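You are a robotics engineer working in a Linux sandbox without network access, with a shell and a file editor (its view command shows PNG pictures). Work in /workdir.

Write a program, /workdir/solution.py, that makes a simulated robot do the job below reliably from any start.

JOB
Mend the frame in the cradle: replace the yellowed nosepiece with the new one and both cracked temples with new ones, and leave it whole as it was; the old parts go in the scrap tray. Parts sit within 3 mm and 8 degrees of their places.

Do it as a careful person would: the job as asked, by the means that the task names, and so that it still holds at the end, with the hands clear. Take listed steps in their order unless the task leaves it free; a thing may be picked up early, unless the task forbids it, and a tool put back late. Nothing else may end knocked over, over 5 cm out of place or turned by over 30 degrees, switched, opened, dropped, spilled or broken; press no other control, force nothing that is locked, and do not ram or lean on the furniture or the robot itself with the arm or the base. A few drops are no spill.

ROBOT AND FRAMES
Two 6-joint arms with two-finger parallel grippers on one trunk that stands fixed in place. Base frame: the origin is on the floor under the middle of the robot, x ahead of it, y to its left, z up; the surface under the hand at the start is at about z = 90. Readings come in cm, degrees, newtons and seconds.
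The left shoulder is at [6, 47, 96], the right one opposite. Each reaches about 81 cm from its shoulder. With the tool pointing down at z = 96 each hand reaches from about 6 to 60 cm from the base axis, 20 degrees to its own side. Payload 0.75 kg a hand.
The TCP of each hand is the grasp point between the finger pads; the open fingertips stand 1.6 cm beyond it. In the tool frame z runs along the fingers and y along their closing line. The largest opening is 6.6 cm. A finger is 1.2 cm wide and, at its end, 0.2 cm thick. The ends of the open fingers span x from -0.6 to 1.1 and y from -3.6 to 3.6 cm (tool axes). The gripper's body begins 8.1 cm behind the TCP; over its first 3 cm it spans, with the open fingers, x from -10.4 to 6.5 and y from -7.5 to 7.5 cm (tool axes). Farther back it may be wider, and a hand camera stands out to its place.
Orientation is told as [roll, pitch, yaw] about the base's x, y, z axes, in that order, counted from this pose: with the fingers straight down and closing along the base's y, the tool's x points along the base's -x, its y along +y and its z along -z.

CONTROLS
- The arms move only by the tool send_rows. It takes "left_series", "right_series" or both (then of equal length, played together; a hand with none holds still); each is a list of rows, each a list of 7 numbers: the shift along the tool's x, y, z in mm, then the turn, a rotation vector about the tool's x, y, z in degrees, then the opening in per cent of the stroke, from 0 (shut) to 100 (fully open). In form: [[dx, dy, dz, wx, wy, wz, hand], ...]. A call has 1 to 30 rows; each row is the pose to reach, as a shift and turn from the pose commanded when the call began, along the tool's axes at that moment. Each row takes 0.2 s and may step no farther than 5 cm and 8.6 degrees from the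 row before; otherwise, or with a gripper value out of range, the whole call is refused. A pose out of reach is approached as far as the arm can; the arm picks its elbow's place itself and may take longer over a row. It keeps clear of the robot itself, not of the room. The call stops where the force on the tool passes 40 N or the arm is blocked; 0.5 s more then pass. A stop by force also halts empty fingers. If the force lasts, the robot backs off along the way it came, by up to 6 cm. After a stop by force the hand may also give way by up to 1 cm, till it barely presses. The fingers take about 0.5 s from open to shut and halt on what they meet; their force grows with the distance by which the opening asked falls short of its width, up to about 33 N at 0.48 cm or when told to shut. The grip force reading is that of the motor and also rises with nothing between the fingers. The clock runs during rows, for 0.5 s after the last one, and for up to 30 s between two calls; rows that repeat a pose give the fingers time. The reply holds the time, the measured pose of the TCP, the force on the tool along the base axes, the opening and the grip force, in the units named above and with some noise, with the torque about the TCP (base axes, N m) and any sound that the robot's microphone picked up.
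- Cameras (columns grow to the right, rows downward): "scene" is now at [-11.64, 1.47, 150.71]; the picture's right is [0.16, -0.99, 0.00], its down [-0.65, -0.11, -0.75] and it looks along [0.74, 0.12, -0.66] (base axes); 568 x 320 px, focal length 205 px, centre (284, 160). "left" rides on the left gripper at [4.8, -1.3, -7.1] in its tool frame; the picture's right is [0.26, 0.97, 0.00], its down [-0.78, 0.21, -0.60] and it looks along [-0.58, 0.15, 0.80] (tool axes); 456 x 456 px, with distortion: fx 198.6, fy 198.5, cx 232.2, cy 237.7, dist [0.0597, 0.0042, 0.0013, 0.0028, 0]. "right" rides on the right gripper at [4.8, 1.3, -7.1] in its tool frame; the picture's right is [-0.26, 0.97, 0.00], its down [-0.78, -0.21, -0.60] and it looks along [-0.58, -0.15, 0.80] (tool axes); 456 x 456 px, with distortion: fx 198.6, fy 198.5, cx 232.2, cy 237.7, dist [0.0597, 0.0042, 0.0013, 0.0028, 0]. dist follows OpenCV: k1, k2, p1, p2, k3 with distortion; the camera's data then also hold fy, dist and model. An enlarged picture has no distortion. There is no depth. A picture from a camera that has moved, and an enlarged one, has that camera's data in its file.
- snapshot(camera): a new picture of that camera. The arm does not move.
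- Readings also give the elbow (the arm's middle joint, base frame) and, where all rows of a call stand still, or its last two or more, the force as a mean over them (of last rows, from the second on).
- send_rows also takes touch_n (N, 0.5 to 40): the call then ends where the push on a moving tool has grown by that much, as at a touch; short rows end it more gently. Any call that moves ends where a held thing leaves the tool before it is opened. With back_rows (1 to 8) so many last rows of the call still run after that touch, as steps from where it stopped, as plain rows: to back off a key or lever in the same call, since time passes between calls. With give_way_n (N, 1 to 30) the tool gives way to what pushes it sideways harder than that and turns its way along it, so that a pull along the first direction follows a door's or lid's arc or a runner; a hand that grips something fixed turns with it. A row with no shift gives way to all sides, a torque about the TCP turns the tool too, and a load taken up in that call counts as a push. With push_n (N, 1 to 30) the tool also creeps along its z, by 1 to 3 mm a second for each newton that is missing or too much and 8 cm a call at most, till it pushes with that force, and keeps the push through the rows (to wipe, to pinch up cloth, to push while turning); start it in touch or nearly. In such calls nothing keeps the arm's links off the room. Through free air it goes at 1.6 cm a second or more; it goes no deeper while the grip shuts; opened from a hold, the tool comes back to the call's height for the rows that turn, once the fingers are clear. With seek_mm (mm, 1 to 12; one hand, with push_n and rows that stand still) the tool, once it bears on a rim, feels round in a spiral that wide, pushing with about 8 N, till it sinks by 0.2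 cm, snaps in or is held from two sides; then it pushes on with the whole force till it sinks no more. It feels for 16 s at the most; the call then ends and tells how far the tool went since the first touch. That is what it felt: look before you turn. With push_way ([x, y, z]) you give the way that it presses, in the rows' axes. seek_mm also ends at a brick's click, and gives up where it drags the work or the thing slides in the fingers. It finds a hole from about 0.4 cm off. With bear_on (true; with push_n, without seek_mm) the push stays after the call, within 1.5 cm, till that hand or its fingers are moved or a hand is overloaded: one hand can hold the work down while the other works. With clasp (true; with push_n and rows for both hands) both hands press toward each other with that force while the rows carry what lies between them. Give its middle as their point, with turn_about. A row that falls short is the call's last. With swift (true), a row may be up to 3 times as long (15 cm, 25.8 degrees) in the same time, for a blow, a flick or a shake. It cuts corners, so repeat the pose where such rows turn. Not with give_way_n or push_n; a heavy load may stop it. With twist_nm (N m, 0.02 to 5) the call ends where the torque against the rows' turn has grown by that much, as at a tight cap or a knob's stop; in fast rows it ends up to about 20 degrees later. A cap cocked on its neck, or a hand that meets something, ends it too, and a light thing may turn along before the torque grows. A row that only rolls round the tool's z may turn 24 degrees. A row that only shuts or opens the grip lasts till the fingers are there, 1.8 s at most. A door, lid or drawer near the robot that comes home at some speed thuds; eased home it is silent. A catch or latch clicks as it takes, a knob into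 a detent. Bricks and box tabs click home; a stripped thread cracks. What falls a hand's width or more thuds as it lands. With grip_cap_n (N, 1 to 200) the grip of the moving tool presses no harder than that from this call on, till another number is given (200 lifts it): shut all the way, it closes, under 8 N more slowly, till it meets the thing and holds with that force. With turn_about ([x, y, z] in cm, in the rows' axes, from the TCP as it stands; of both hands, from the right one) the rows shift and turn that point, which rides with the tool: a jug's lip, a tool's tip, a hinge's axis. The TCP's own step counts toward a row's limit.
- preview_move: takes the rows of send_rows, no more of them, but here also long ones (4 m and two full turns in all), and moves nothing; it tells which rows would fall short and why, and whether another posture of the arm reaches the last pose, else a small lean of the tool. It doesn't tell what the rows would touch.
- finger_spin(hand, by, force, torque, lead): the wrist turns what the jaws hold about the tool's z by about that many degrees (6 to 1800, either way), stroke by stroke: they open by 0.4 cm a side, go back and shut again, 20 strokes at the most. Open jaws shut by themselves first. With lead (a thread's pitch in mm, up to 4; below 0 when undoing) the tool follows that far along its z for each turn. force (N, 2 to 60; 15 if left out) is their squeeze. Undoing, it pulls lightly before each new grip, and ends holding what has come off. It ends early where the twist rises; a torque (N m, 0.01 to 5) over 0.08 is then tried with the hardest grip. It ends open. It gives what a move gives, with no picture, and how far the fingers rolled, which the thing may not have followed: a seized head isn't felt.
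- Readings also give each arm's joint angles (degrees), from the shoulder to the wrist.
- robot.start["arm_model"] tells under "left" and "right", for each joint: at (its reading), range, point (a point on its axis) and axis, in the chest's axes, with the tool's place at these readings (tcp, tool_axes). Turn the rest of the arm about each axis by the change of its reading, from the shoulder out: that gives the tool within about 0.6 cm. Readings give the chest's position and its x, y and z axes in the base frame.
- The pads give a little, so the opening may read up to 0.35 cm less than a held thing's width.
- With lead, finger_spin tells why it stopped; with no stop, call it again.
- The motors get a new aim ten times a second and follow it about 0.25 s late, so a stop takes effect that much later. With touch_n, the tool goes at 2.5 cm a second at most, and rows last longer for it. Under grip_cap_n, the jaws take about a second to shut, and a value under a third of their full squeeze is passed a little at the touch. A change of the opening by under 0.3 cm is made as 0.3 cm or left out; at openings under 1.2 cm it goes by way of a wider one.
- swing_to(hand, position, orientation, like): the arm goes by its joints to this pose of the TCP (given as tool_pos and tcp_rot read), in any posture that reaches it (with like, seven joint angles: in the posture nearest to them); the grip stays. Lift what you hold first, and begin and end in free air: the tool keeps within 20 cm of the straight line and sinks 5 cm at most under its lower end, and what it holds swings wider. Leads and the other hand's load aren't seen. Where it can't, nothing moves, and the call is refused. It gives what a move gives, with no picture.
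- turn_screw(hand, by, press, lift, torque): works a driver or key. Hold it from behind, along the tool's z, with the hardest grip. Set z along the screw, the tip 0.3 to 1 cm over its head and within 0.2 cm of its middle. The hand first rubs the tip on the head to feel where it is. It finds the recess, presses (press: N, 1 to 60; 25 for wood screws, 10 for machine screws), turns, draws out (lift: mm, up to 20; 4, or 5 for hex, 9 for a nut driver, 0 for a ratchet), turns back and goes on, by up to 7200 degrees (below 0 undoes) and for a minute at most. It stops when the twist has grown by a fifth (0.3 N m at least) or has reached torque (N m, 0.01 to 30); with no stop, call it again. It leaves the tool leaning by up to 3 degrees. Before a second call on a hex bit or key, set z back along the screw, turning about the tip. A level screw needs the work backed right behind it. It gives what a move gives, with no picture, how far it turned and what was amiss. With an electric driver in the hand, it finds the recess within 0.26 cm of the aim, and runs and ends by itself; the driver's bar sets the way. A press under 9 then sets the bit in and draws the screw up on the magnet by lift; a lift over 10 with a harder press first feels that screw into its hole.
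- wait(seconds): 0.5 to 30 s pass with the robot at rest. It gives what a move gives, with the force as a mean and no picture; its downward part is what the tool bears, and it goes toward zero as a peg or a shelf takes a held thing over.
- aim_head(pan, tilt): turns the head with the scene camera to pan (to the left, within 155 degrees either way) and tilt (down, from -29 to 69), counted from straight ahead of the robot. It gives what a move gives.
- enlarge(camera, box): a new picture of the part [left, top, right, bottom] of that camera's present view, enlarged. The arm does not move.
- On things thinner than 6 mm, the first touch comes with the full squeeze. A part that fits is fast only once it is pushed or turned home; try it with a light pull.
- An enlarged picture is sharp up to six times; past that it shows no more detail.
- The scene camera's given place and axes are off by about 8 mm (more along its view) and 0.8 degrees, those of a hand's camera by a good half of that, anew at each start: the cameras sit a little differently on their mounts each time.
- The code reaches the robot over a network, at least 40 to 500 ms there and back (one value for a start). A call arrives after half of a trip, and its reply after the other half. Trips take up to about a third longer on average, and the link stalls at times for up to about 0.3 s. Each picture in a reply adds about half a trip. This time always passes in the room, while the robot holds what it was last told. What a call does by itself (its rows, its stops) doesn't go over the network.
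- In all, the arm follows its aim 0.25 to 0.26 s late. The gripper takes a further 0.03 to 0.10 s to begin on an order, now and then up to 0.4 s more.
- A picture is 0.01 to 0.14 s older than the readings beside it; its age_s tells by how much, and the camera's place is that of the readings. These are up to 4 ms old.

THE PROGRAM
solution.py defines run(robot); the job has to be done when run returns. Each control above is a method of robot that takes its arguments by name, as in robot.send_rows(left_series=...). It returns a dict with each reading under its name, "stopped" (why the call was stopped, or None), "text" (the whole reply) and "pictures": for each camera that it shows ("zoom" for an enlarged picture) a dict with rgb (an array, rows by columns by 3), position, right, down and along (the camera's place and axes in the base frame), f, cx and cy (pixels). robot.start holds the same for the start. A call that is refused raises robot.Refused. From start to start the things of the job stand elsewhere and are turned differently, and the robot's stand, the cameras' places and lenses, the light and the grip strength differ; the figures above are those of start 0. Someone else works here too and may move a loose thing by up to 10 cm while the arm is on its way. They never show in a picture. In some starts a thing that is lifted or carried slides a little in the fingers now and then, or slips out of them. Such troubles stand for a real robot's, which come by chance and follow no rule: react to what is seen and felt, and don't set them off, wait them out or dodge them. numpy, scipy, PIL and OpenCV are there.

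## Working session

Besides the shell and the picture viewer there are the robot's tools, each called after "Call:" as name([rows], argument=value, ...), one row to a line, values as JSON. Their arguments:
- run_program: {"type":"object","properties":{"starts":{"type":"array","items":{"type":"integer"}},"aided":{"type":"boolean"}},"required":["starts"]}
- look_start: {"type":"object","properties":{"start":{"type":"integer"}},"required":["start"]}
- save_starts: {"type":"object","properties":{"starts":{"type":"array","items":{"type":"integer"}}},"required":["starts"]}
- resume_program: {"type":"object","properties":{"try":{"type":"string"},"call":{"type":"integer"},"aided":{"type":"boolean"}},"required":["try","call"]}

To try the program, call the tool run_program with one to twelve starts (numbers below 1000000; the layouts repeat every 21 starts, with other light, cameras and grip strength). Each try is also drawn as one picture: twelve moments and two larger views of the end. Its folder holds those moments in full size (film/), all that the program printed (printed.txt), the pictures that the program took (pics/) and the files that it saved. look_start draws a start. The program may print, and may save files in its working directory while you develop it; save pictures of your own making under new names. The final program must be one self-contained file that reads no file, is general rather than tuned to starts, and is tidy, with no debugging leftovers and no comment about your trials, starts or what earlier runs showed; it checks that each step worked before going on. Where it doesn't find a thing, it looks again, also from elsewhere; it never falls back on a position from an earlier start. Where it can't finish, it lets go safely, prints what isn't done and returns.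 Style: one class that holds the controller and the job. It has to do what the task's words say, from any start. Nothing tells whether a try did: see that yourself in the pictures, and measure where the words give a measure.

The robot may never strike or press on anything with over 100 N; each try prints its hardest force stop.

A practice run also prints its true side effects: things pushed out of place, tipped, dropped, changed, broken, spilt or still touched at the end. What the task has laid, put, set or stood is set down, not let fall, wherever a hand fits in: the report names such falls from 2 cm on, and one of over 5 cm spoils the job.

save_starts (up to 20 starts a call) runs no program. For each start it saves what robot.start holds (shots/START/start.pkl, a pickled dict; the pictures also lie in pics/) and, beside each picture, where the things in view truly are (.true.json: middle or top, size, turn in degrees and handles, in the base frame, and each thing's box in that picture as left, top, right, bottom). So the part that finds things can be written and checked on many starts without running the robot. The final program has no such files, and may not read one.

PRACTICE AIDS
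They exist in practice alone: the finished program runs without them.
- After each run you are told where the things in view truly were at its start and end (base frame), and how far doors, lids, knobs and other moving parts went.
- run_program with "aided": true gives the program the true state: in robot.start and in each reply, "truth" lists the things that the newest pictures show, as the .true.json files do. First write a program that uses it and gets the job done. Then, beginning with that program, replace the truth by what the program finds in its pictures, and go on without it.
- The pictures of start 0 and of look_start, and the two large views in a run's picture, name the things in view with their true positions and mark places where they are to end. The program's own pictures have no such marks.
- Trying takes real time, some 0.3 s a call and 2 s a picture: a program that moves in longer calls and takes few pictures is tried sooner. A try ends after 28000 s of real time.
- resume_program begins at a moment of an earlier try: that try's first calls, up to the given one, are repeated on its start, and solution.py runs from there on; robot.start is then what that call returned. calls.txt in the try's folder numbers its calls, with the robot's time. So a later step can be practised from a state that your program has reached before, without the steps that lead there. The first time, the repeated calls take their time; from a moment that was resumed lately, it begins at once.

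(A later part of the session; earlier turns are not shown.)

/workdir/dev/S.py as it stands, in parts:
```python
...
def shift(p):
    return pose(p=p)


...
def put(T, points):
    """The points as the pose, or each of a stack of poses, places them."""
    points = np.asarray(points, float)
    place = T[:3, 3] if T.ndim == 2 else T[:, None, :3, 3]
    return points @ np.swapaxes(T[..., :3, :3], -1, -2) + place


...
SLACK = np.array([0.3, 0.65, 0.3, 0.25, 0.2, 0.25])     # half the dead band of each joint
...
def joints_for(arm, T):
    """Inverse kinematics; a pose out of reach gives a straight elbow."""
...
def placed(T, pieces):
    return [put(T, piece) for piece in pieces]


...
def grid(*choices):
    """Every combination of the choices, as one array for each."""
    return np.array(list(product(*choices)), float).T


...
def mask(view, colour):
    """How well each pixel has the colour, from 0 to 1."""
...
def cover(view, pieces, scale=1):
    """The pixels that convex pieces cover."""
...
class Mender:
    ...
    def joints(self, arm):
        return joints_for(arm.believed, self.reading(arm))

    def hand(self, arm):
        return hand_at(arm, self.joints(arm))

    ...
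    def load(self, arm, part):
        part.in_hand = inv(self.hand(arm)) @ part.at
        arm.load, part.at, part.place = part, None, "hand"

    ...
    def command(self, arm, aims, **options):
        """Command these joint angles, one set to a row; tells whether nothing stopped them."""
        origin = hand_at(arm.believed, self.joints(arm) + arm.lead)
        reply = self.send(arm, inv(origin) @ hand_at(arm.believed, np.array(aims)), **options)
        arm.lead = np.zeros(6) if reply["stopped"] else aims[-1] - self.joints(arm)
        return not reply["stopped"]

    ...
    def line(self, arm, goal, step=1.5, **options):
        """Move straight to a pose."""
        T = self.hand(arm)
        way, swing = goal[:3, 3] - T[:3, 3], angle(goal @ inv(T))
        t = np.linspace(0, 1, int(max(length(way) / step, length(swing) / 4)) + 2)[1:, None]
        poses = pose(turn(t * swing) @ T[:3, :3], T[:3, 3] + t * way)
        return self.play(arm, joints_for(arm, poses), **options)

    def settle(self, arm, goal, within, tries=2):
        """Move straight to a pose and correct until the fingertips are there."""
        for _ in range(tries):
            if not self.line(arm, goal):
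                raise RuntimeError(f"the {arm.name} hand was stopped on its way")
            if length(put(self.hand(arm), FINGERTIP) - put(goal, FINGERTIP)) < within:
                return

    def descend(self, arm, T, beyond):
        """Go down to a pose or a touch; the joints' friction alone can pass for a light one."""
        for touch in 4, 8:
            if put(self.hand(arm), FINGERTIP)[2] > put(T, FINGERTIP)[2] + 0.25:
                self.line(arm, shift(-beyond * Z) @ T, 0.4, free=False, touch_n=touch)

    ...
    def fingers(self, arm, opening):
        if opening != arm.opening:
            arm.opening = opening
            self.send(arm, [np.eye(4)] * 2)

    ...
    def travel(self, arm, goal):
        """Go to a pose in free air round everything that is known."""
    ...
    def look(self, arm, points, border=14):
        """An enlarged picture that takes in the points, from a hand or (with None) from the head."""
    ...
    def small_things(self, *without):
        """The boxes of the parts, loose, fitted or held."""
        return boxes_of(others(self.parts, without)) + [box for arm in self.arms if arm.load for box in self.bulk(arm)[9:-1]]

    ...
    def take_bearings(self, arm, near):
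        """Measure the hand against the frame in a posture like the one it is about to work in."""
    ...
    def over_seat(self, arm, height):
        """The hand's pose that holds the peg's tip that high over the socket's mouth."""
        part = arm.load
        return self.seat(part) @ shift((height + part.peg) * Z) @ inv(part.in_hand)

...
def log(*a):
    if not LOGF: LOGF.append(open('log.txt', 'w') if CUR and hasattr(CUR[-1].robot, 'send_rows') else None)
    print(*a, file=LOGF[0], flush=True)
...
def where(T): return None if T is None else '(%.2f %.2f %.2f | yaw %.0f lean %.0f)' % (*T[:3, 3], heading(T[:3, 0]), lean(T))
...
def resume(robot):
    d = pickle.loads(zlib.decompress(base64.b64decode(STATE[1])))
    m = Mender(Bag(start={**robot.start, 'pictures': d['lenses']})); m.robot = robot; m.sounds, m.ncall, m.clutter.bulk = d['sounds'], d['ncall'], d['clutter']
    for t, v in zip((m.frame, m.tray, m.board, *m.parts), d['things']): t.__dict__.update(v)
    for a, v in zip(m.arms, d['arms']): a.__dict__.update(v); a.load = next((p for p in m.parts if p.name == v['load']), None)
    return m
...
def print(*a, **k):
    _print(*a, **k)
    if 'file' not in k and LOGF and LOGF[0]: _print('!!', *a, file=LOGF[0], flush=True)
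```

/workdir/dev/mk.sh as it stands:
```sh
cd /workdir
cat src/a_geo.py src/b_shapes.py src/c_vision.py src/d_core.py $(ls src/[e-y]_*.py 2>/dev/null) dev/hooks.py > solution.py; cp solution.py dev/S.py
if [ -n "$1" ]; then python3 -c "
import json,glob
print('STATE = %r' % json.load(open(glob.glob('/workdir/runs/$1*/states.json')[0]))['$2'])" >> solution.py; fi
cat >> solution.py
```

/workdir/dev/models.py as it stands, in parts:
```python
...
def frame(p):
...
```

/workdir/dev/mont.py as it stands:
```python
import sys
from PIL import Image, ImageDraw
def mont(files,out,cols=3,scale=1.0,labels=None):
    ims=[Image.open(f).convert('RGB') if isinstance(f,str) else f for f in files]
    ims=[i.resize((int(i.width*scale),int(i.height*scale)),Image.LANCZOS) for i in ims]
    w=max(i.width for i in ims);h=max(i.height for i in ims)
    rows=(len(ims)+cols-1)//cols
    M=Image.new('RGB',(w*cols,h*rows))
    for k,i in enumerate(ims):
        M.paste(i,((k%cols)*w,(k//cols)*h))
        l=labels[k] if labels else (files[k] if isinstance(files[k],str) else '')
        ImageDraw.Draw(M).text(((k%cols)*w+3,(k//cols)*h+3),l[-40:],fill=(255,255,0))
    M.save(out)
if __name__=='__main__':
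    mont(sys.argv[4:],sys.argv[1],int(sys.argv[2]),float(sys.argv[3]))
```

View /workdir/dev/m.png

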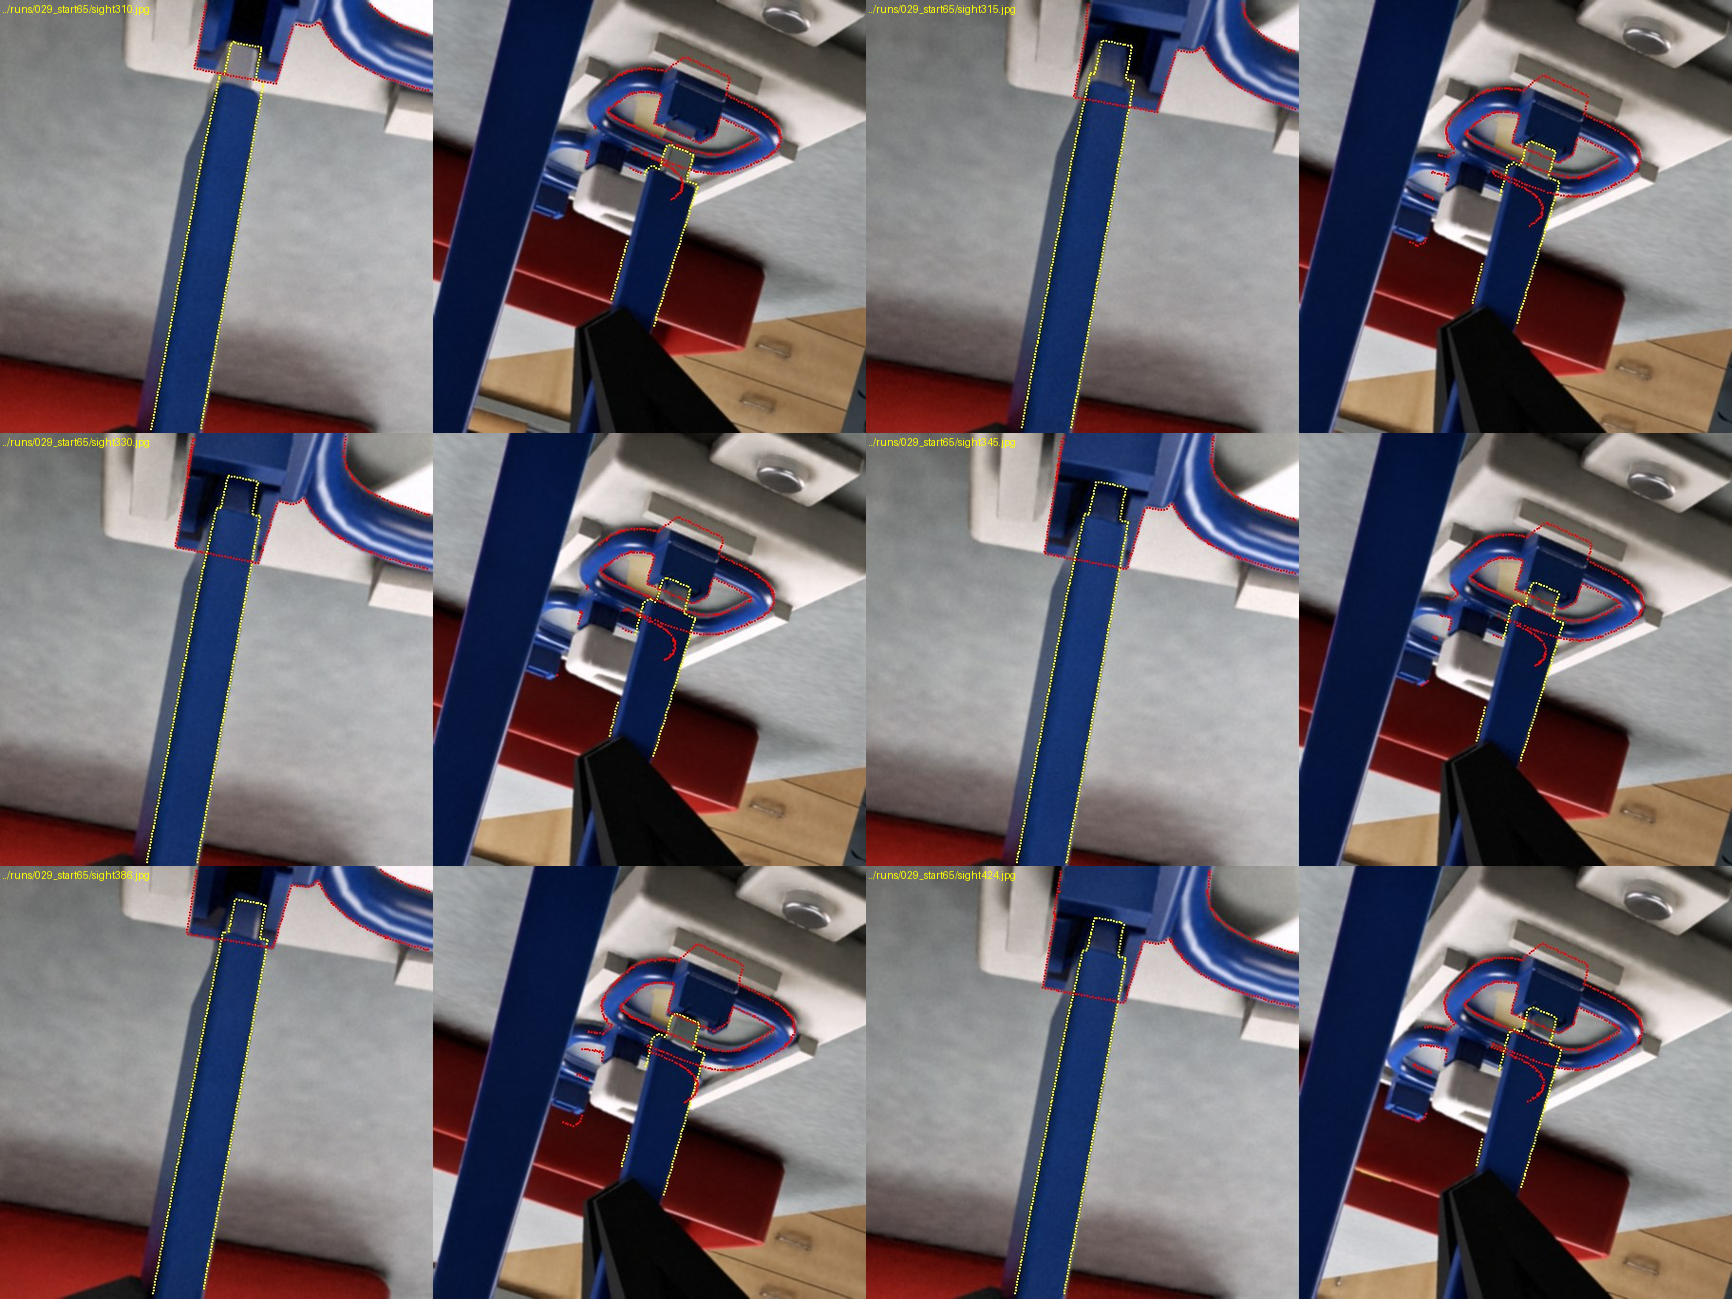

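```bash
cd /workdir && bash dev/mk.sh 029_start65 pick237 <<'E'
def test(robot):
    m=resume(robot); arm=m.left; part=arm.load
    m.take_bearings(arm, m.over_seat(arm,0)); m.travel(arm, m.over_seat(arm,2.5))
    rng=np.random.default_rng(0); base=m.over_seat(arm,2.5); peg=put(part.in_hand,-part.peg*Z)
    print('slack',arm.slack)
    def shake(goal,hi,lo,n,rep):
        q=joints_for(arm,goal); amp=np.repeat(np.linspace(hi,lo,n)*(-1.0)**np.arange(n),rep)
        m.command(arm,np.r_[q+amp[:,None]*SLACK,[q]]); lead=arm.lead; arm.lead=np.zeros(6); return lead
    for name,f in [('line',lambda g:m.line(arm,g)),('1.6-.5x14x2',lambda g:shake(g,1.6,.5,14,2)),('2-.6x28x1',lambda g:shake(g,2,.6,28,1)),('1.5-.6x9x3',lambda g:shake(g,1.5,.6,9,3)),('2-.8x12x1',lambda g:shake(g,2,.8,12,1))]:
        E=[];Q=[]
        for k in range(9):
            g=shift(rng.uniform(-.25,.25,3))@base; f(g)
            E.append(put(m.hand(arm),peg)-put(g,peg)); Q.append(m.joints(arm)-joints_for(arm,g))
        E=np.array(E);Q=np.array(Q); print(name,'rms',np.sqrt((E[1:]**2).mean(0)).round(3).tolist(),'joints',np.sqrt((Q[1:]**2).mean(0)).round(3).tolist(),'mean',Q[1:].mean(0))
        log(name);log(np.c_[E,Q])
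E
```

```text
(no output)
```

Call:
resume_program(try="029_start65", call=237)

```text
start 65: the program ran to its end; ended at 623 s after 48 calls; force stops 0; side effects: mend right is still touched; picture: runs/031_start65/film.png
truly, at the start (base frame, cm): glasses front middle [40.0, 19.0, 91.8], turned -90.0 degrees; new nosepiece middle [47.2, 28.2, 90.6], turned -128.0 degrees; new temple middle [44.5, 2.5, 97.9], turned -82.0 degrees; new temple middle [45.2, -2.2, 97.9], turned -82.0 degrees; yellowed nosepiece middle [40.2, 19.0, 92.6], turned -90.0 degrees; cracked temple middle [39.9, 25.4, 98.9], turned -90.0 degrees; cracked temple middle [39.9, 12.7, 98.9], turned -90.0 degrees; scrap tray top [39.5, 37.5, 90.4], turned -90.0 degrees; scrap tray middle [39.5, 37.5, 91.7], turned -90.0 degrees; optical screwdriver middle [54.7, 37.4, 90.5], turned -84.0 degrees; spares board middle [41.4, -0.3, 91.7], turned -82.0 degrees; right bench top drawer middle [41.6, 18.0, 77.3], slid to -0.0 (shut 0.0, open 29.0); blue round glasses left temple middle [55.4, 5.5, 92.9], turned to 0.0 degrees (shut 85.0, open 0.0); nose pad pliers middle [64.7, 28.1, 90.5], turned 80.0 degrees; nose pad pliers arm middle [66.7, 27.4, 90.5], turned to -0.0 degrees (shut 0.0, open 25.0); black glasses case lid middle [57.0, 56.0, 94.6], turned to -0.0 degrees (shut 0.0, open 105.0)
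truly, at the end (base frame, cm): glasses front middle [39.9, 19.0, 91.8], turned -90.0 degrees; new nosepiece middle [40.1, 19.0, 92.6], turned -90.0 degrees; new temple middle [44.5, 2.7, 97.9], turned -81.0 degrees; new temple middle [39.8, 12.7, 102.0], turned -89.0 degrees; yellowed nosepiece middle [39.5, 37.5, 91.5], turned -97.0 degrees; cracked temple middle [39.5, 36.7, 90.6], turned -97.0 degrees; cracked temple middle [39.6, 40.1, 90.9], turned -106.0 degrees; scrap tray top [39.6, 37.5, 90.4], turned -90.0 degrees; spares board middle [41.3, -0.2, 91.7], turned -81.0 degrees; blue round glasses left temple middle [55.4, 5.5, 92.9], turned to 0.0 degrees (shut 85.0, open 0.0); right bench top drawer middle [41.6, 18.0, 77.3], slid to -0.0 (shut 0.0, open 29.0); job tray middle [62.0, 6.0, 92.1], turned 0.0 degrees; scrap tray middle [39.6, 37.5, 91.7], turned -90.0 degrees; glasses middle [62.0, -2.0, 92.5], turned 0.0 degrees; blue round glasses right temple middle [68.6, 5.5, 92.9], turned to 0.0 degrees (shut 85.0, open 0.0); nose pad pliers middle [64.7, 28.1, 90.5], turned 80.0 degrees
truly, parts that move: right bench top drawer slides from 0 (shut) to 290 (open) mm: -0 at the start, -0 to -0 on the way, -0 at the end; blue round glasses left temple turns from 85 (shut) to 0 (open) degrees: 0 at the start, 0 to 0 on the way, 0 at the end; nose pad pliers arm turns from 0 (shut) to 25 (open) degrees: -0 at the start, -0 to -0 on the way, -0 at the end; black glasses case lid turns from 0 (shut) to 105 (open) degrees: -0 at the start, -0 to -0 on the way, -0 at the end; right bench third drawer slides from 0 (shut) to 290 (open) mm: 0 at the start, 0 to 0 on the way, 0 at the end; blue round glasses right temple turns from 85 (shut) to 0 (open) degrees: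 0 at the start, 0 to 0 on the way, 0 at the end; frame warmer mode dial turns from 0 (shut) to 100 (open) degrees: 0 at the start, 0 to 0 on the way, 0 at the end
slack [0.25 0.7  0.52 0.14 0.17 0.16]
line rms [0.119, 0.092, 0.126] joints [0.121, 0.155, 0.312, 0.172, 0.139, 0.187] mean [-0.    0.03 -0.06 -0.07  0.05  0.01]
1.6-.5x14x2 rms [0.096, 0.105, 0.172] joints [0.156, 0.257, 0.128, 0.232, 0.207, 0.203] mean [-0.    0.01 -0.02 -0.    0.01  0.  ]
2-.6x28x1 rms [0.091, 0.131, 0.135] joints [0.125, 0.177, 0.251, 0.149, 0.148, 0.179] mean [-0.01  0.   -0.   -0.04  0.03  0.01]
1.5-.6x9x3 rms [0.132, 0.113, 0.224] joints [0.21, 0.297, 0.283, 0.193, 0.359, 0.299] mean [-0.    0.07 -0.04  0.02 -0.01  0.  ]
2-.8x12x1 rms [0.153, 0.234, 0.172] joints [0.231, 0.233, 0.189, 0.235, 0.19, 0.209] mean [-0.    0.01  0.    0.02 -0.   -0.05]
```

```bash
cd /workdir && grep -A10 "^line\|^1.6-\|^2-.6" runs/031_start65/log.txt | cut -c1-100; grep ">>" runs/031_start65/log.txt | head -5 | cut -c1-200; sed -n 238,260p runs/031_start65/calls.txt
```

```text
line
[[ 0.05 -0.1   0.28 -0.   -0.24 -0.1   0.05 -0.22  0.6 ]
 [ 0.11  0.08 -0.01  0.14  0.14 -0.21 -0.08  0.23 -0.11]
 [-0.22  0.06 -0.22 -0.08 -0.09  0.38 -0.27 -0.07 -0.03]
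 [ 0.19 -0.02  0.13  0.24  0.04 -0.3  -0.12 -0.09  0.18]
 [-0.07  0.02 -0.01 -0.14 -0.09  0.22  0.26  0.03 -0.27]
 [ 0.04 -0.18  0.15 -0.11  0.12 -0.4   0.02  0.11  0.22]
 [-0.1   0.1  -0.07 -0.01 -0.19  0.37 -0.01 -0.12 -0.12]
 [ 0.01 -0.1   0.13 -0.04  0.01 -0.25 -0.08  0.04  0.29]
 [-0.01 -0.07 -0.14 -0.01  0.32 -0.31 -0.25  0.24 -0.11]]
!! 1.6-.5x14x2 rms [0.096, 0.105, 0.172] joints [0.156, 0.257, 0.128, 0.232, 0.207, 0.203] mean [-0.
1.6-.5x14x2
[[-0.14 -0.03  0.01 -0.14 -0.26  0.37  0.1  -0.25 -0.17]
 [ 0.06  0.01 -0.24  0.12  0.28 -0.   -0.06 -0.17  0.15]
 [ 0.03  0.15  0.32  0.05 -0.34 -0.09 -0.03  0.38  0.16]
 [ 0.19 -0.13 -0.18  0.11  0.48 -0.28  0.15 -0.21 -0.14]
 [-0.12  0.02  0.12 -0.13 -0.27  0.16 -0.01  0.08  0.04]
 [ 0.02 -0.1   0.01 -0.08 -0.01  0.12  0.32 -0.29 -0.17]
 [-0.    0.13 -0.13  0.22  0.05 -0.04 -0.52  0.1   0.2 ]
 [-0.13 -0.14  0.03 -0.3   0.03 -0.03  0.19  0.16 -0.4 ]
 [-0.04  0.01  0.11 -0.03 -0.16  0.03 -0.05  0.03  0.16]]
!! 2-.6x28x1 rms [0.091, 0.131, 0.135] joints [0.125, 0.177, 0.251, 0.149, 0.148, 0.179] mean [-0.01
2-.6x28x1
[[ 0.18  0.19  0.03  0.23 -0.12  0.23  0.33 -0.17 -0.11]
 [ 0.   -0.14 -0.16 -0.02  0.4  -0.39 -0.3   0.09  0.28]
 [-0.18 -0.2  -0.06 -0.25  0.    0.08 -0.06 -0.15 -0.14]
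 [ 0.13  0.11  0.15  0.15 -0.11 -0.07  0.09  0.07  0.09]
 [-0.01  0.11 -0.17  0.04  0.05  0.23  0.07 -0.06 -0.05]
 [ 0.02 -0.07  0.24 -0.09 -0.05 -0.33 -0.    0.32 -0.05]
 [ 0.05  0.1  -0.09  0.15 -0.01  0.17 -0.   -0.13 -0.07]
 [-0.07 -0.07  0.01 -0.05 -0.01 -0.07 -0.22 -0.03  0.26]
 [-0.09  0.18  0.01 -0.05 -0.27  0.38  0.15  0.13 -0.26]]
!! 1.5-.6x9x3 rms [0.132, 0.113, 0.224] joints [0.21, 0.297, 0.283, 0.193, 0.359, 0.299] mean [-0.  
238 403.3 s send_rows
239 403.6 s enlarge
240 405.5 s send_rows
241 406.5 s send_rows
242 407.5 s send_rows
243 408.5 s send_rows
244 409.6 s send_rows
245 410.7 s send_rows
246 411.7 s send_rows
247 412.6 s send_rows
248 413.6 s send_rows
249 414.6 s send_rows
250 421.3 s send_rows
251 428.0 s send_rows
252 434.6 s send_rows
253 441.3 s send_rows
254 448.1 s send_rows
255 454.6 s send_rows
256 461.2 s send_rows
257 467.8 s send_rows
258 474.4 s send_rows
259 481.0 s send_rows
260 487.6 s send_rows
```

```bash
cd /workdir && bash dev/mk.sh 029_start65 pick237 <<'E'
def test(robot):
    m=resume(robot); arm=m.left; part=arm.load
    m.take_bearings(arm, m.over_seat(arm,0)); m.travel(arm, m.over_seat(arm,5))
    rng=np.random.default_rng(0); D=[]
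    q0=m.joints(arm); c=q0+arm.lead
    def go(aims,tag):
        m.command(arm,np.array(aims)); D.append((tag,np.array(aims)-q0,m.joints(arm)-q0))
    # staircases
    for sgn in (1,-1,1):
        for k in range(12 if sgn<0 or D else 6):
            c=c+sgn*0.3*SLACK; go([c],'stair')
    for k in range(40):
        c=q0+rng.uniform(-1,1,6)*(SLACK+.4); go([c],'rand')
    for k in range(3): go([c],'still')
    for hi,lo,n,rep in (1.8,.4,14,2),(2.4,.5,28,1):
        for k in range(7):
            c=q0+rng.uniform(-.3,.3,6); amp=np.repeat(np.linspace(hi,lo,n)*(-1.0)**np.arange(n),rep)
            go(np.r_[c+amp[:,None]*SLACK,[c]],'shake%d'%rep)
    pickle.dump(D,open('fric.pkl','wb'))
E
```

```text
(no output)
```

Call:
resume_program(try="029_start65", call=237)

```text
start 65: the program ran to its end; ended at 573 s after 90 calls; force stops 0; side effects: mend right is still touched; picture: runs/032_start65/film.png
truly, at the start (base frame, cm): glasses front middle [40.0, 19.0, 91.8], turned -90.0 degrees; new nosepiece middle [47.2, 28.2, 90.6], turned -128.0 degrees; new temple middle [44.5, 2.5, 97.9], turned -82.0 degrees; new temple middle [45.2, -2.2, 97.9], turned -82.0 degrees; yellowed nosepiece middle [40.2, 19.0, 92.6], turned -90.0 degrees; cracked temple middle [39.9, 25.4, 98.9], turned -90.0 degrees; cracked temple middle [39.9, 12.7, 98.9], turned -90.0 degrees; scrap tray top [39.5, 37.5, 90.4], turned -90.0 degrees; scrap tray middle [39.5, 37.5, 91.7], turned -90.0 degrees; optical screwdriver middle [54.7, 37.4, 90.5], turned -84.0 degrees; spares board middle [41.4, -0.3, 91.7], turned -82.0 degrees; right bench top drawer middle [41.6, 18.0, 77.3], slid to -0.0 (shut 0.0, open 29.0); blue round glasses left temple middle [55.4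, 5.5, 92.9], turned to 0.0 degrees (shut 85.0, open 0.0); nose pad pliers middle [64.7, 28.1, 90.5], turned 80.0 degrees; nose pad pliers arm middle [66.7, 27.4, 90.5], turned to -0.0 degrees (shut 0.0, open 25.0); black glasses case lid middle [57.0, 56.0, 94.6], turned to -0.0 degrees (shut 0.0, open 105.0)
truly, at the end (base frame, cm): glasses front middle [39.9, 19.0, 91.8], turned -90.0 degrees; new nosepiece middle [40.1, 19.0, 92.6], turned -90.0 degrees; new temple middle [44.5, 2.7, 97.9], turned -81.0 degrees; new temple middle [39.8, 12.5, 104.3], turned -90.0 degrees; yellowed nosepiece middle [39.5, 37.5, 91.5], turned -97.0 degrees; cracked temple middle [39.5, 36.7, 90.6], turned -97.0 degrees; cracked temple middle [39.6, 40.1, 90.9], turned -106.0 degrees; scrap tray top [39.6, 37.5, 90.4], turned -90.0 degrees; spares board middle [41.3, -0.2, 91.7], turned -81.0 degrees; blue round glasses left temple middle [55.4, 5.5, 92.9], turned to 0.0 degrees (shut 85.0, open 0.0); job tray middle [62.0, 6.0, 92.1], turned 0.0 degrees; right bench top drawer middle [41.6, 18.0, 77.3], slid to -0.0 (shut 0.0, open 29.0); scrap tray middle [39.6, 37.5, 91.7], turned -90.0 degrees; glasses middle [62.0, -2.0, 92.5], turned 0.0 degrees; blue round glasses right temple middle [68.6, 5.5, 92.9], turned to 0.0 degrees (shut 85.0, open 0.0); nose pad pliers middle [64.7, 28.1, 90.5], turned 80.0 degrees
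truly, parts that move: right bench top drawer slides from 0 (shut) to 290 (open) mm: -0 at the start, -0 to -0 on the way, -0 at the end; blue round glasses left temple turns from 85 (shut) to 0 (open) degrees: 0 at the start, 0 to 0 on the way, 0 at the end; nose pad pliers arm turns from 0 (shut) to 25 (open) degrees: -0 at the start, -0 to -0 on the way, -0 at the end; black glasses case lid turns from 0 (shut) to 105 (open) degrees: -0 at the start, -0 to -0 on the way, -0 at the end; blue round glasses right temple turns from 85 (shut) to 0 (open) degrees: 0 at the start, 0 to 0 on the way, 0 at the end; right bench third drawer slides from 0 (shut) to 290 (open) mm: 0 at the start, 0 to 0 on the way, 0 at the end
```

```bash
cd /workdir/dev && cat > u2.py <<'E'
import pickle,numpy as np,matplotlib; matplotlib.use('Agg'); import matplotlib.pyplot as P
D=pickle.load(open('../runs/032_start65/fric.pkl','rb'))
C=np.array([d[1][-1] for d in D]);J=np.array([d[2] for d in D]);t=np.array([d[0] for d in D])
f,A=P.subplots(3,6,figsize=(17,9))
for j in range(6):
    s=t=='stair'; A[0,j].plot(C[s,j],J[s,j],'.-'); A[0,j].grid()
    s=np.where(t=='rand')[0]; A[1,j].plot(C[s,j]-J[s-1,j],J[s,j]-J[s-1,j],'.'); A[1,j].grid()
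    A[2,j].plot((C-J)[70:,j],'.-'); A[2,j].plot((C[70:]-J[69:-1])[:,j],'x'); A[2,j].grid()
P.tight_layout();P.savefig('m.png',dpi=85)
E
python3 u2.py 2>&1 | tail -3
```

```text
    import pickle,numpy as np,matplotlib; matplotlib.use('Agg'); import matplotlib.pyplot as P
    ^^^^^^^^^^^^^^^^^^^^^^^^^^^^^^^^^^^^
ModuleNotFoundError: No module named 'matplotlib'
```

View /workdir/dev/m.png

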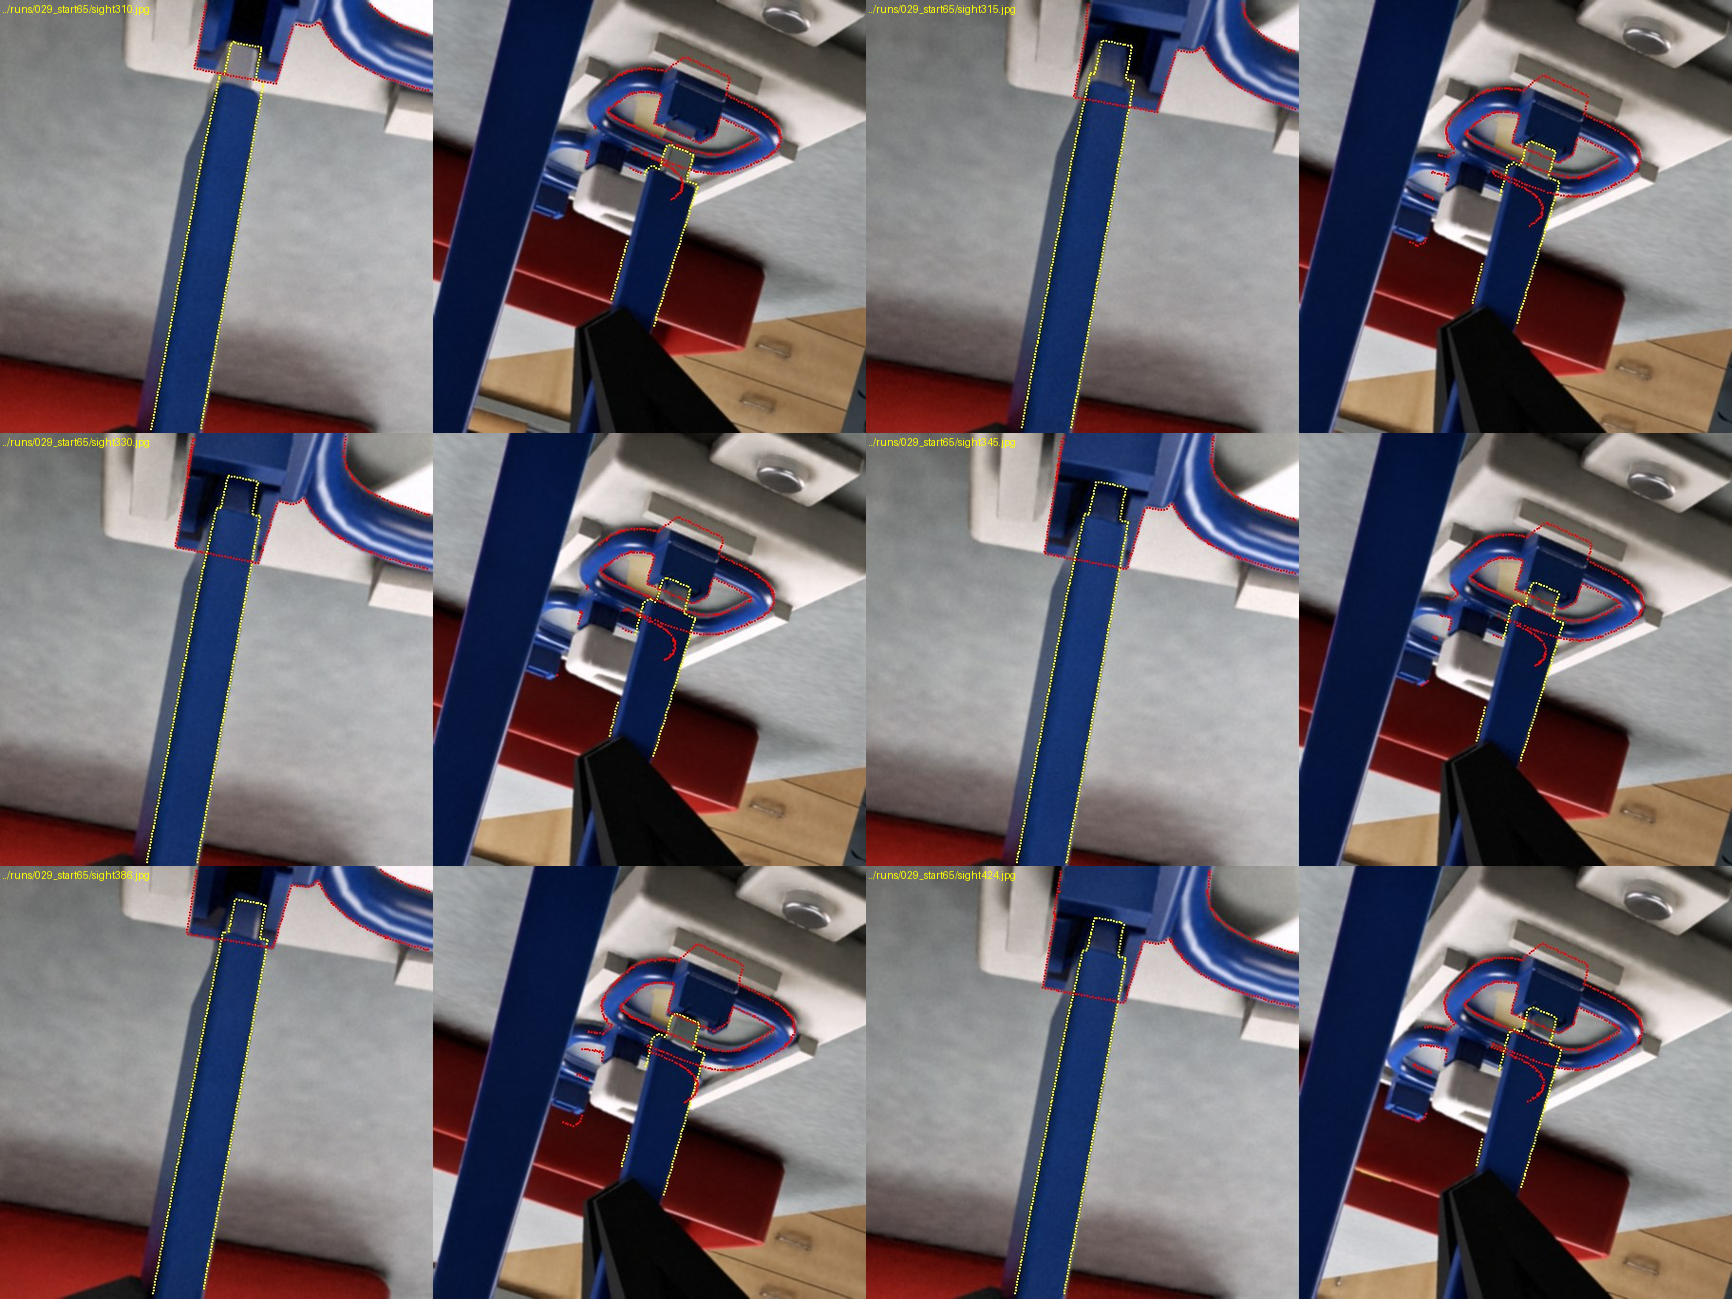

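```bash
cd /workdir/dev && cat > plot.py <<'E'
import numpy as np,cv2
def panel(series,lim,S=230,step=.5):
    im=np.full((S,S,3),255,'u1'); (x0,x1,y0,y1)=lim
    P=lambda x,y:(int((x-x0)/(x1-x0)*(S-1)),int((y1-y)/(y1-y0)*(S-1)))
    for g in np.arange(-20,20,step):
        c=(120,)*3 if abs(g)<1e-6 else (225,)*3
        cv2.line(im,P(g,y0),P(g,y1),c); cv2.line(im,P(x0,g),P(x1,g),c)
    for (x,y,line),c in zip(series,[(200,0,0),(0,0,220),(0,150,0)]):
        pts=[P(a,b) for a,b in zip(x,y)]
        for p in pts: cv2.circle(im,p,2,c,-1)
        if line: cv2.polylines(im,[np.array(pts)],False,c)
    cv2.rectangle(im,(0,0),(S-1,S-1),(0,0,0)); return im
E
cat > u2.py <<'E'
import pickle; from plot import *
D=pickle.load(open('../runs/032_start65/fric.pkl','rb'))
C=np.array([d[1][-1] for d in D]);J=np.array([d[2] for d in D]);t=np.array([d[0] for d in D])
R=[[],[]]
for j in range(6):
    s=t=='stair'; m=C[s,j].mean(); w=np.ptp(C[s,j])*.55; R[0].append(panel([(C[s,j]-m,J[s,j]-J[s,j].mean(),1)],(-w,w,-w,w),step=.25))
    s=np.where(t=='rand')[0]; R[1].append(panel([(C[s,j]-J[s-1,j],J[s,j]-J[s-1,j],0)],(-1.5,1.5,-1.5,1.5),step=.25))
cv2.imwrite('m.png',np.vstack([np.hstack(r) for r in R]))
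np.set_printoptions(precision=2,suppress=True,linewidth=150)
for k in range(69,len(D)): print(t[k],(C-J)[k],' wanted move',C[k]-J[k-1])
E
python3 u2.py 2>&1 | tail -20
```

```text
rand [-0.37  0.74 -0.77  0.19  0.1   0.18]  wanted move [-0.72  0.7  -1.17  0.34  0.29  0.33]
still [-0.29  0.73 -0.65  0.25  0.06  0.13]  wanted move [-0.37  0.74 -0.77  0.19  0.1   0.18]
still [-0.25  0.71 -0.64  0.12  0.06  0.23]  wanted move [-0.29  0.73 -0.65  0.25  0.06  0.13]
still [-0.24  0.7  -0.59  0.14  0.03  0.2 ]  wanted move [-0.25  0.71 -0.64  0.12  0.06  0.23]
shake2 [ 0.1   0.31 -0.08  0.12 -0.24 -0.23]  wanted move [ 0.14  0.81  0.01 -0.27  0.23 -0.37]
shake2 [-0.07  0.03  0.1   0.18  0.02 -0.15]  wanted move [ 0.38  0.28 -0.53  0.33 -0.5  -0.39]
shake2 [-0.11  0.17 -0.26  0.24 -0.   -0.11]  wanted move [ 0.14 -0.05  0.35 -0.07  0.32 -0.29]
shake2 [-0.13  0.28  0.13  0.05  0.18 -0.25]  wanted move [-0.28  0.18 -0.07  0.18 -0.05 -0.02]
shake2 [-0.1   0.22  0.16 -0.09  0.12 -0.05]  wanted move [-0.34  0.06 -0.02 -0.08 -0.05 -0.38]
shake2 [ 0.06  0.14 -0.07  0.23 -0.03 -0.16]  wanted move [ 0.13  0.48 -0.08  0.26  0.37  0.54]
shake2 [ 0.03  0.19 -0.04  0.1  -0.08 -0.04]  wanted move [ 0.12 -0.12  0.43  0.39 -0.22 -0.3 ]
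shake1 [-0.07  0.19 -0.06  0.2  -0.1  -0.13]  wanted move [ 0.07  0.22 -0.11 -0.07 -0.21 -0.03]
shake1 [-0.14  0.37 -0.18  0.03  0.04 -0.19]  wanted move [-0.27 -0.04 -0.34 -0.18  0.01 -0.33]
shake1 [ 0.01  0.23 -0.15 -0.07  0.13  0.17]  wanted move [-0.23  0.66 -0.34  0.55  0.16  0.05]
shake1 [-0.11  0.36 -0.15  0.12 -0.04  0.04]  wanted move [ 0.3   0.23 -0.2  -0.2   0.06  0.18]
shake1 [ 0.04  0.06  0.13  0.23 -0.13 -0.18]  wanted move [-0.33  0.49  0.43 -0.1  -0.27 -0.22]
shake1 [-0.21  0.09 -0.45 -0.18  0.25 -0.12]  wanted move [ 0.17 -0.16 -0.11  0.09  0.2  -0.25]
shake1 [-0.04  0.3  -0.03 -0.11  0.26  0.18]  wanted move [-0.55  0.35 -0.47  0.04  0.35 -0.23]
```

View /workdir/dev/m.png

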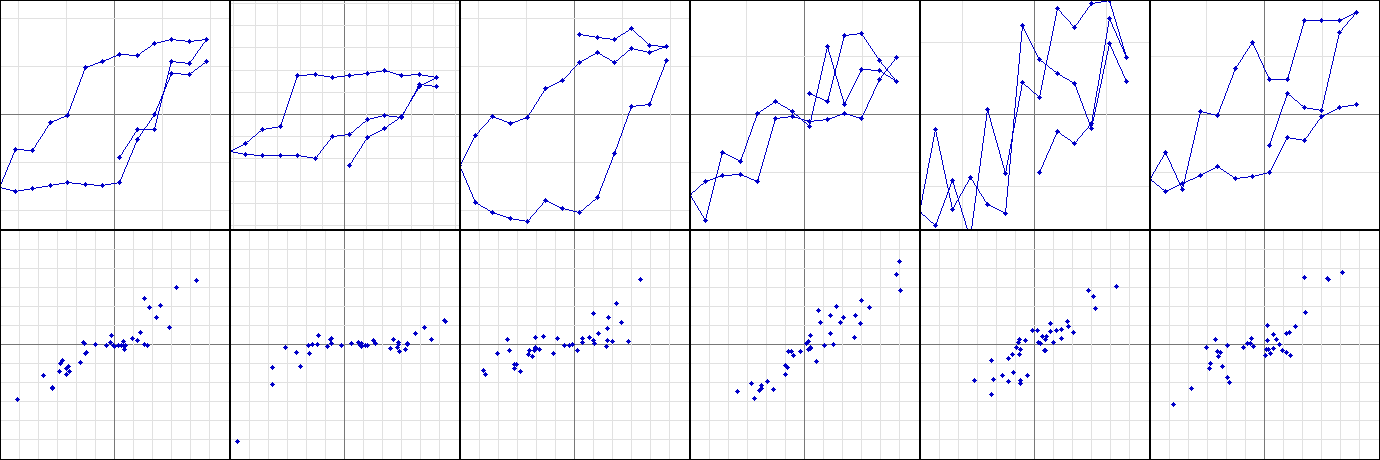

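```bash
cd /workdir && sed -n '/MARK discard13\|MARK discard12/,$p' runs/029_start70/log.txt | grep -v "^    bear" | cut -c1-150 | head -42; grep -n "" runs/029_start70/calls.txt | sed -n '136,166p' | grep -c enlarge; ls runs/029_start70/pics/*zoom.png | sed -n 18,45p | xargs -n1 basename | tr '\n' ' '
```

```text
MARK discard130 call 130 t 264.7 cpu 15
  travel 131 left (26.0 38.0 116.4 | -45 10 0)
  note 132 new nosepiece True 0.92 44 (42.05 -6.66 90.52 | yaw 165 lean 20)
FETCH new nosepiece right 362 (42.7 -7.4 90.6 | 75 32 0) spot (32.39 15.31 90.52 | yaw 150 lean 20) score 1.3
  travel 134 right (44.5 -9.9 95.3 | 120 20 180)
  note 135 new nosepiece True 0.79 137 (42.03 -6.55 90.60 | yaw 168 lean 20)
FETCH new nosepiece right 362 (42.7 -7.2 90.7 | 78 32 0) spot (32.39 15.31 90.52 | yaw 150 lean 20) score 1.3
  travel 136 right (42.3 -9.0 93.6 | 78 32 0)
  note 137 new nosepiece True 0.73 170 (41.90 -6.36 90.64 | yaw 168 lean 20)
  gripped 143 1.82 [ 0.02 -0.23 -0.21]
MARK pick144 call 144 t 297.5 cpu 21
  travel 145 right (32.8 14.2 93.4 | 60 31 -0)
   >> 148 stopped in row 2 (right hand): the force on the tool changed by as much as was asked; the commanded pose now lies on the row's line, as far 
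  let go 150 new nosepiece bench (32.48 15.31 91.03 | yaw 150 lean 20) low 90.51
MARK lay_aside151 call 151 t 313.2 cpu 22
  travel 152 right (26.0 -38.0 116.4 | 45 10 -0)
  note 153 new nosepiece False 0.48 32 (32.81 16.09 90.52 | yaw 178 lean 20)
  note 162 new nosepiece False 0.47 40 (23.98 -9.64 90.52 | yaw -110 lean 20)
  travel 163 left (42.6 17.0 111.0 | 30 20 180)
  note 164 new nosepiece False 0.00 0 None
  travel 165 left (30.1 13.1 102.9 | 60 30 180)
  note 173 new nosepiece False 0.39 77 (32.85 15.88 90.49 | yaw 156 lean 20)
  travel 174 left (43.8 10.8 111.0 | -30 20 180)
  note 178 new nosepiece False 0.37 56 (40.97 8.86 90.56 | yaw -101 lean 20)
  travel 179 left (28.4 11.0 102.9 | -30 30 180)
  note 188 new nosepiece False 0.35 82 (41.73 9.64 90.50 | yaw -11 lean 20)
  travel 189 left (44.1 25.1 102.9 | 60 30 180)
  note 198 new nosepiece False 0.28 57 (42.58 37.10 90.45 | yaw -17 lean 20)
  travel 199 left (30.1 25.1 102.9 | 60 30 180)
  note 208 new nosepiece False 0.38 36 (25.72 23.87 90.54 | yaw 75 lean 20)
  travel 209 left (26.0 38.0 116.4 | -45 10 0)
  travel 210 right (41.0 -15.3 108.0 | 60 30 0)
  note 219 new nosepiece False 0.14 38 (56.10 -10.74 90.52 | yaw 7 lean 20)
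  travel 220 right (38.3 -10.9 102.9 | 120 30 180)
  note 229 new nosepiece False 0.26 58 (27.87 -12.95 90.49 | yaw -92 lean 20)
  travel 230 right (26.0 -38.0 116.4 | 45 10 -0)
  travel 231 left (44.1 37.1 102.9 | 60 30 180)
  note 240 new nosepiece False 0.42 60 (42.85 37.46 90.53 | yaw -4 lean 20)
  travel 241 left (30.1 37.1 102.9 | 60 30 180)
  note 250 new nosepiece False 0.47 33 (25.45 34.22 90.52 | yaw -74 lean 20)
!! the new nosepiece isn't found
  travel 255 left (26.0 38.0 116.4 | -45 10 0)
13
079_zoom.png 092_zoom.png 111_zoom.png 121_zoom.png 133_zoom.png 155_zoom.png 162_zoom.png 166_zoom.png 168_zoom.png 186_zoom.png 187_zoom.png 188_zoom.png 189_zoom.png 190_zoom.png 191_zoom.png 192_zoom.png 193_zoom.png 194_zoom.png 195_zoom.png 198_zoom.png 200_zoom.png 201_zoom.png 202_zoom.png 203_zoom.png 204_zoom.png 205_zoom.png 206_zoom.png 207_zoom.png 
```

```bash
cd /workdir/dev && python3 mont.py m.png 5 0.7 ../runs/029_start70/pics/{166,168,186,187,188,198,200,201,202,203}_zoom.png
```

```text
(no output)
```

View /workdir/dev/m.png

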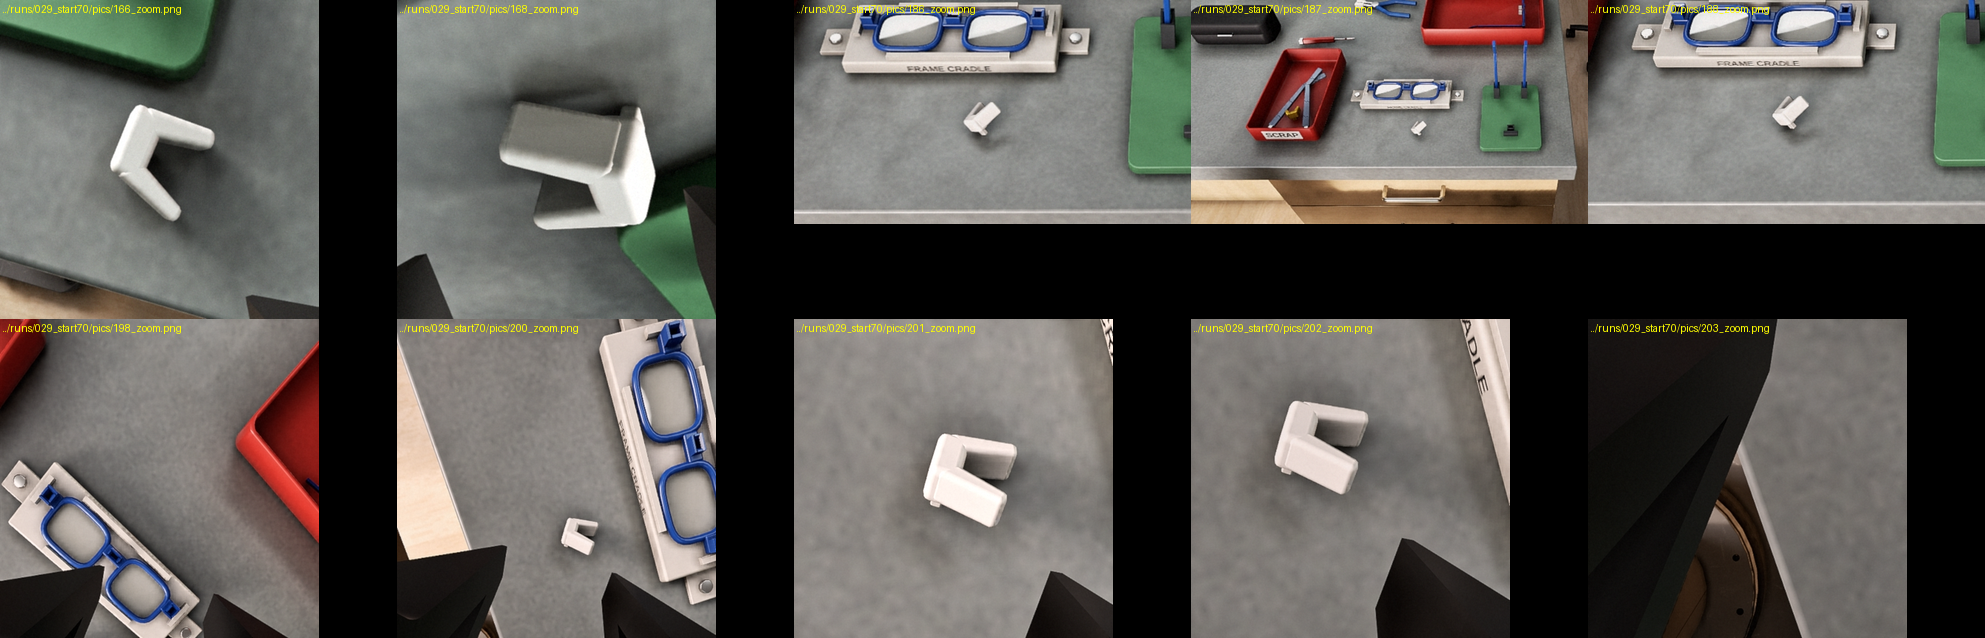

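```bash
cd /workdir && bash dev/mk.sh 029_start71 pull50 <<'E'
def test(robot):
    m=resume(robot); h=m.right
    def check(tag):
        v=m.look(h, put(m.frame.at,m.frame.marks),14); seen=1-cover(v,v.hide+m.small_things())
        print(tag,[round(float((lambda c:(c*mask(v,'blue')).sum()/(c.sum()+1))(seen*cover(v,placed(shift(z*Z)@m.frame.at,m.frame.shape)))),2) for z in (0,.5,1,1.5,2,2.5)])
    check('start'); up=m.hand(h); hold=shift(-2*Z)@up
    m.settle(h,shift(.6*Z)@hold,.2); m.descend(h,hold,.1)
    m.fingers(h,1.3); m.line(h,up,free=False); check('opened')
E
```

```text
(no output)
```

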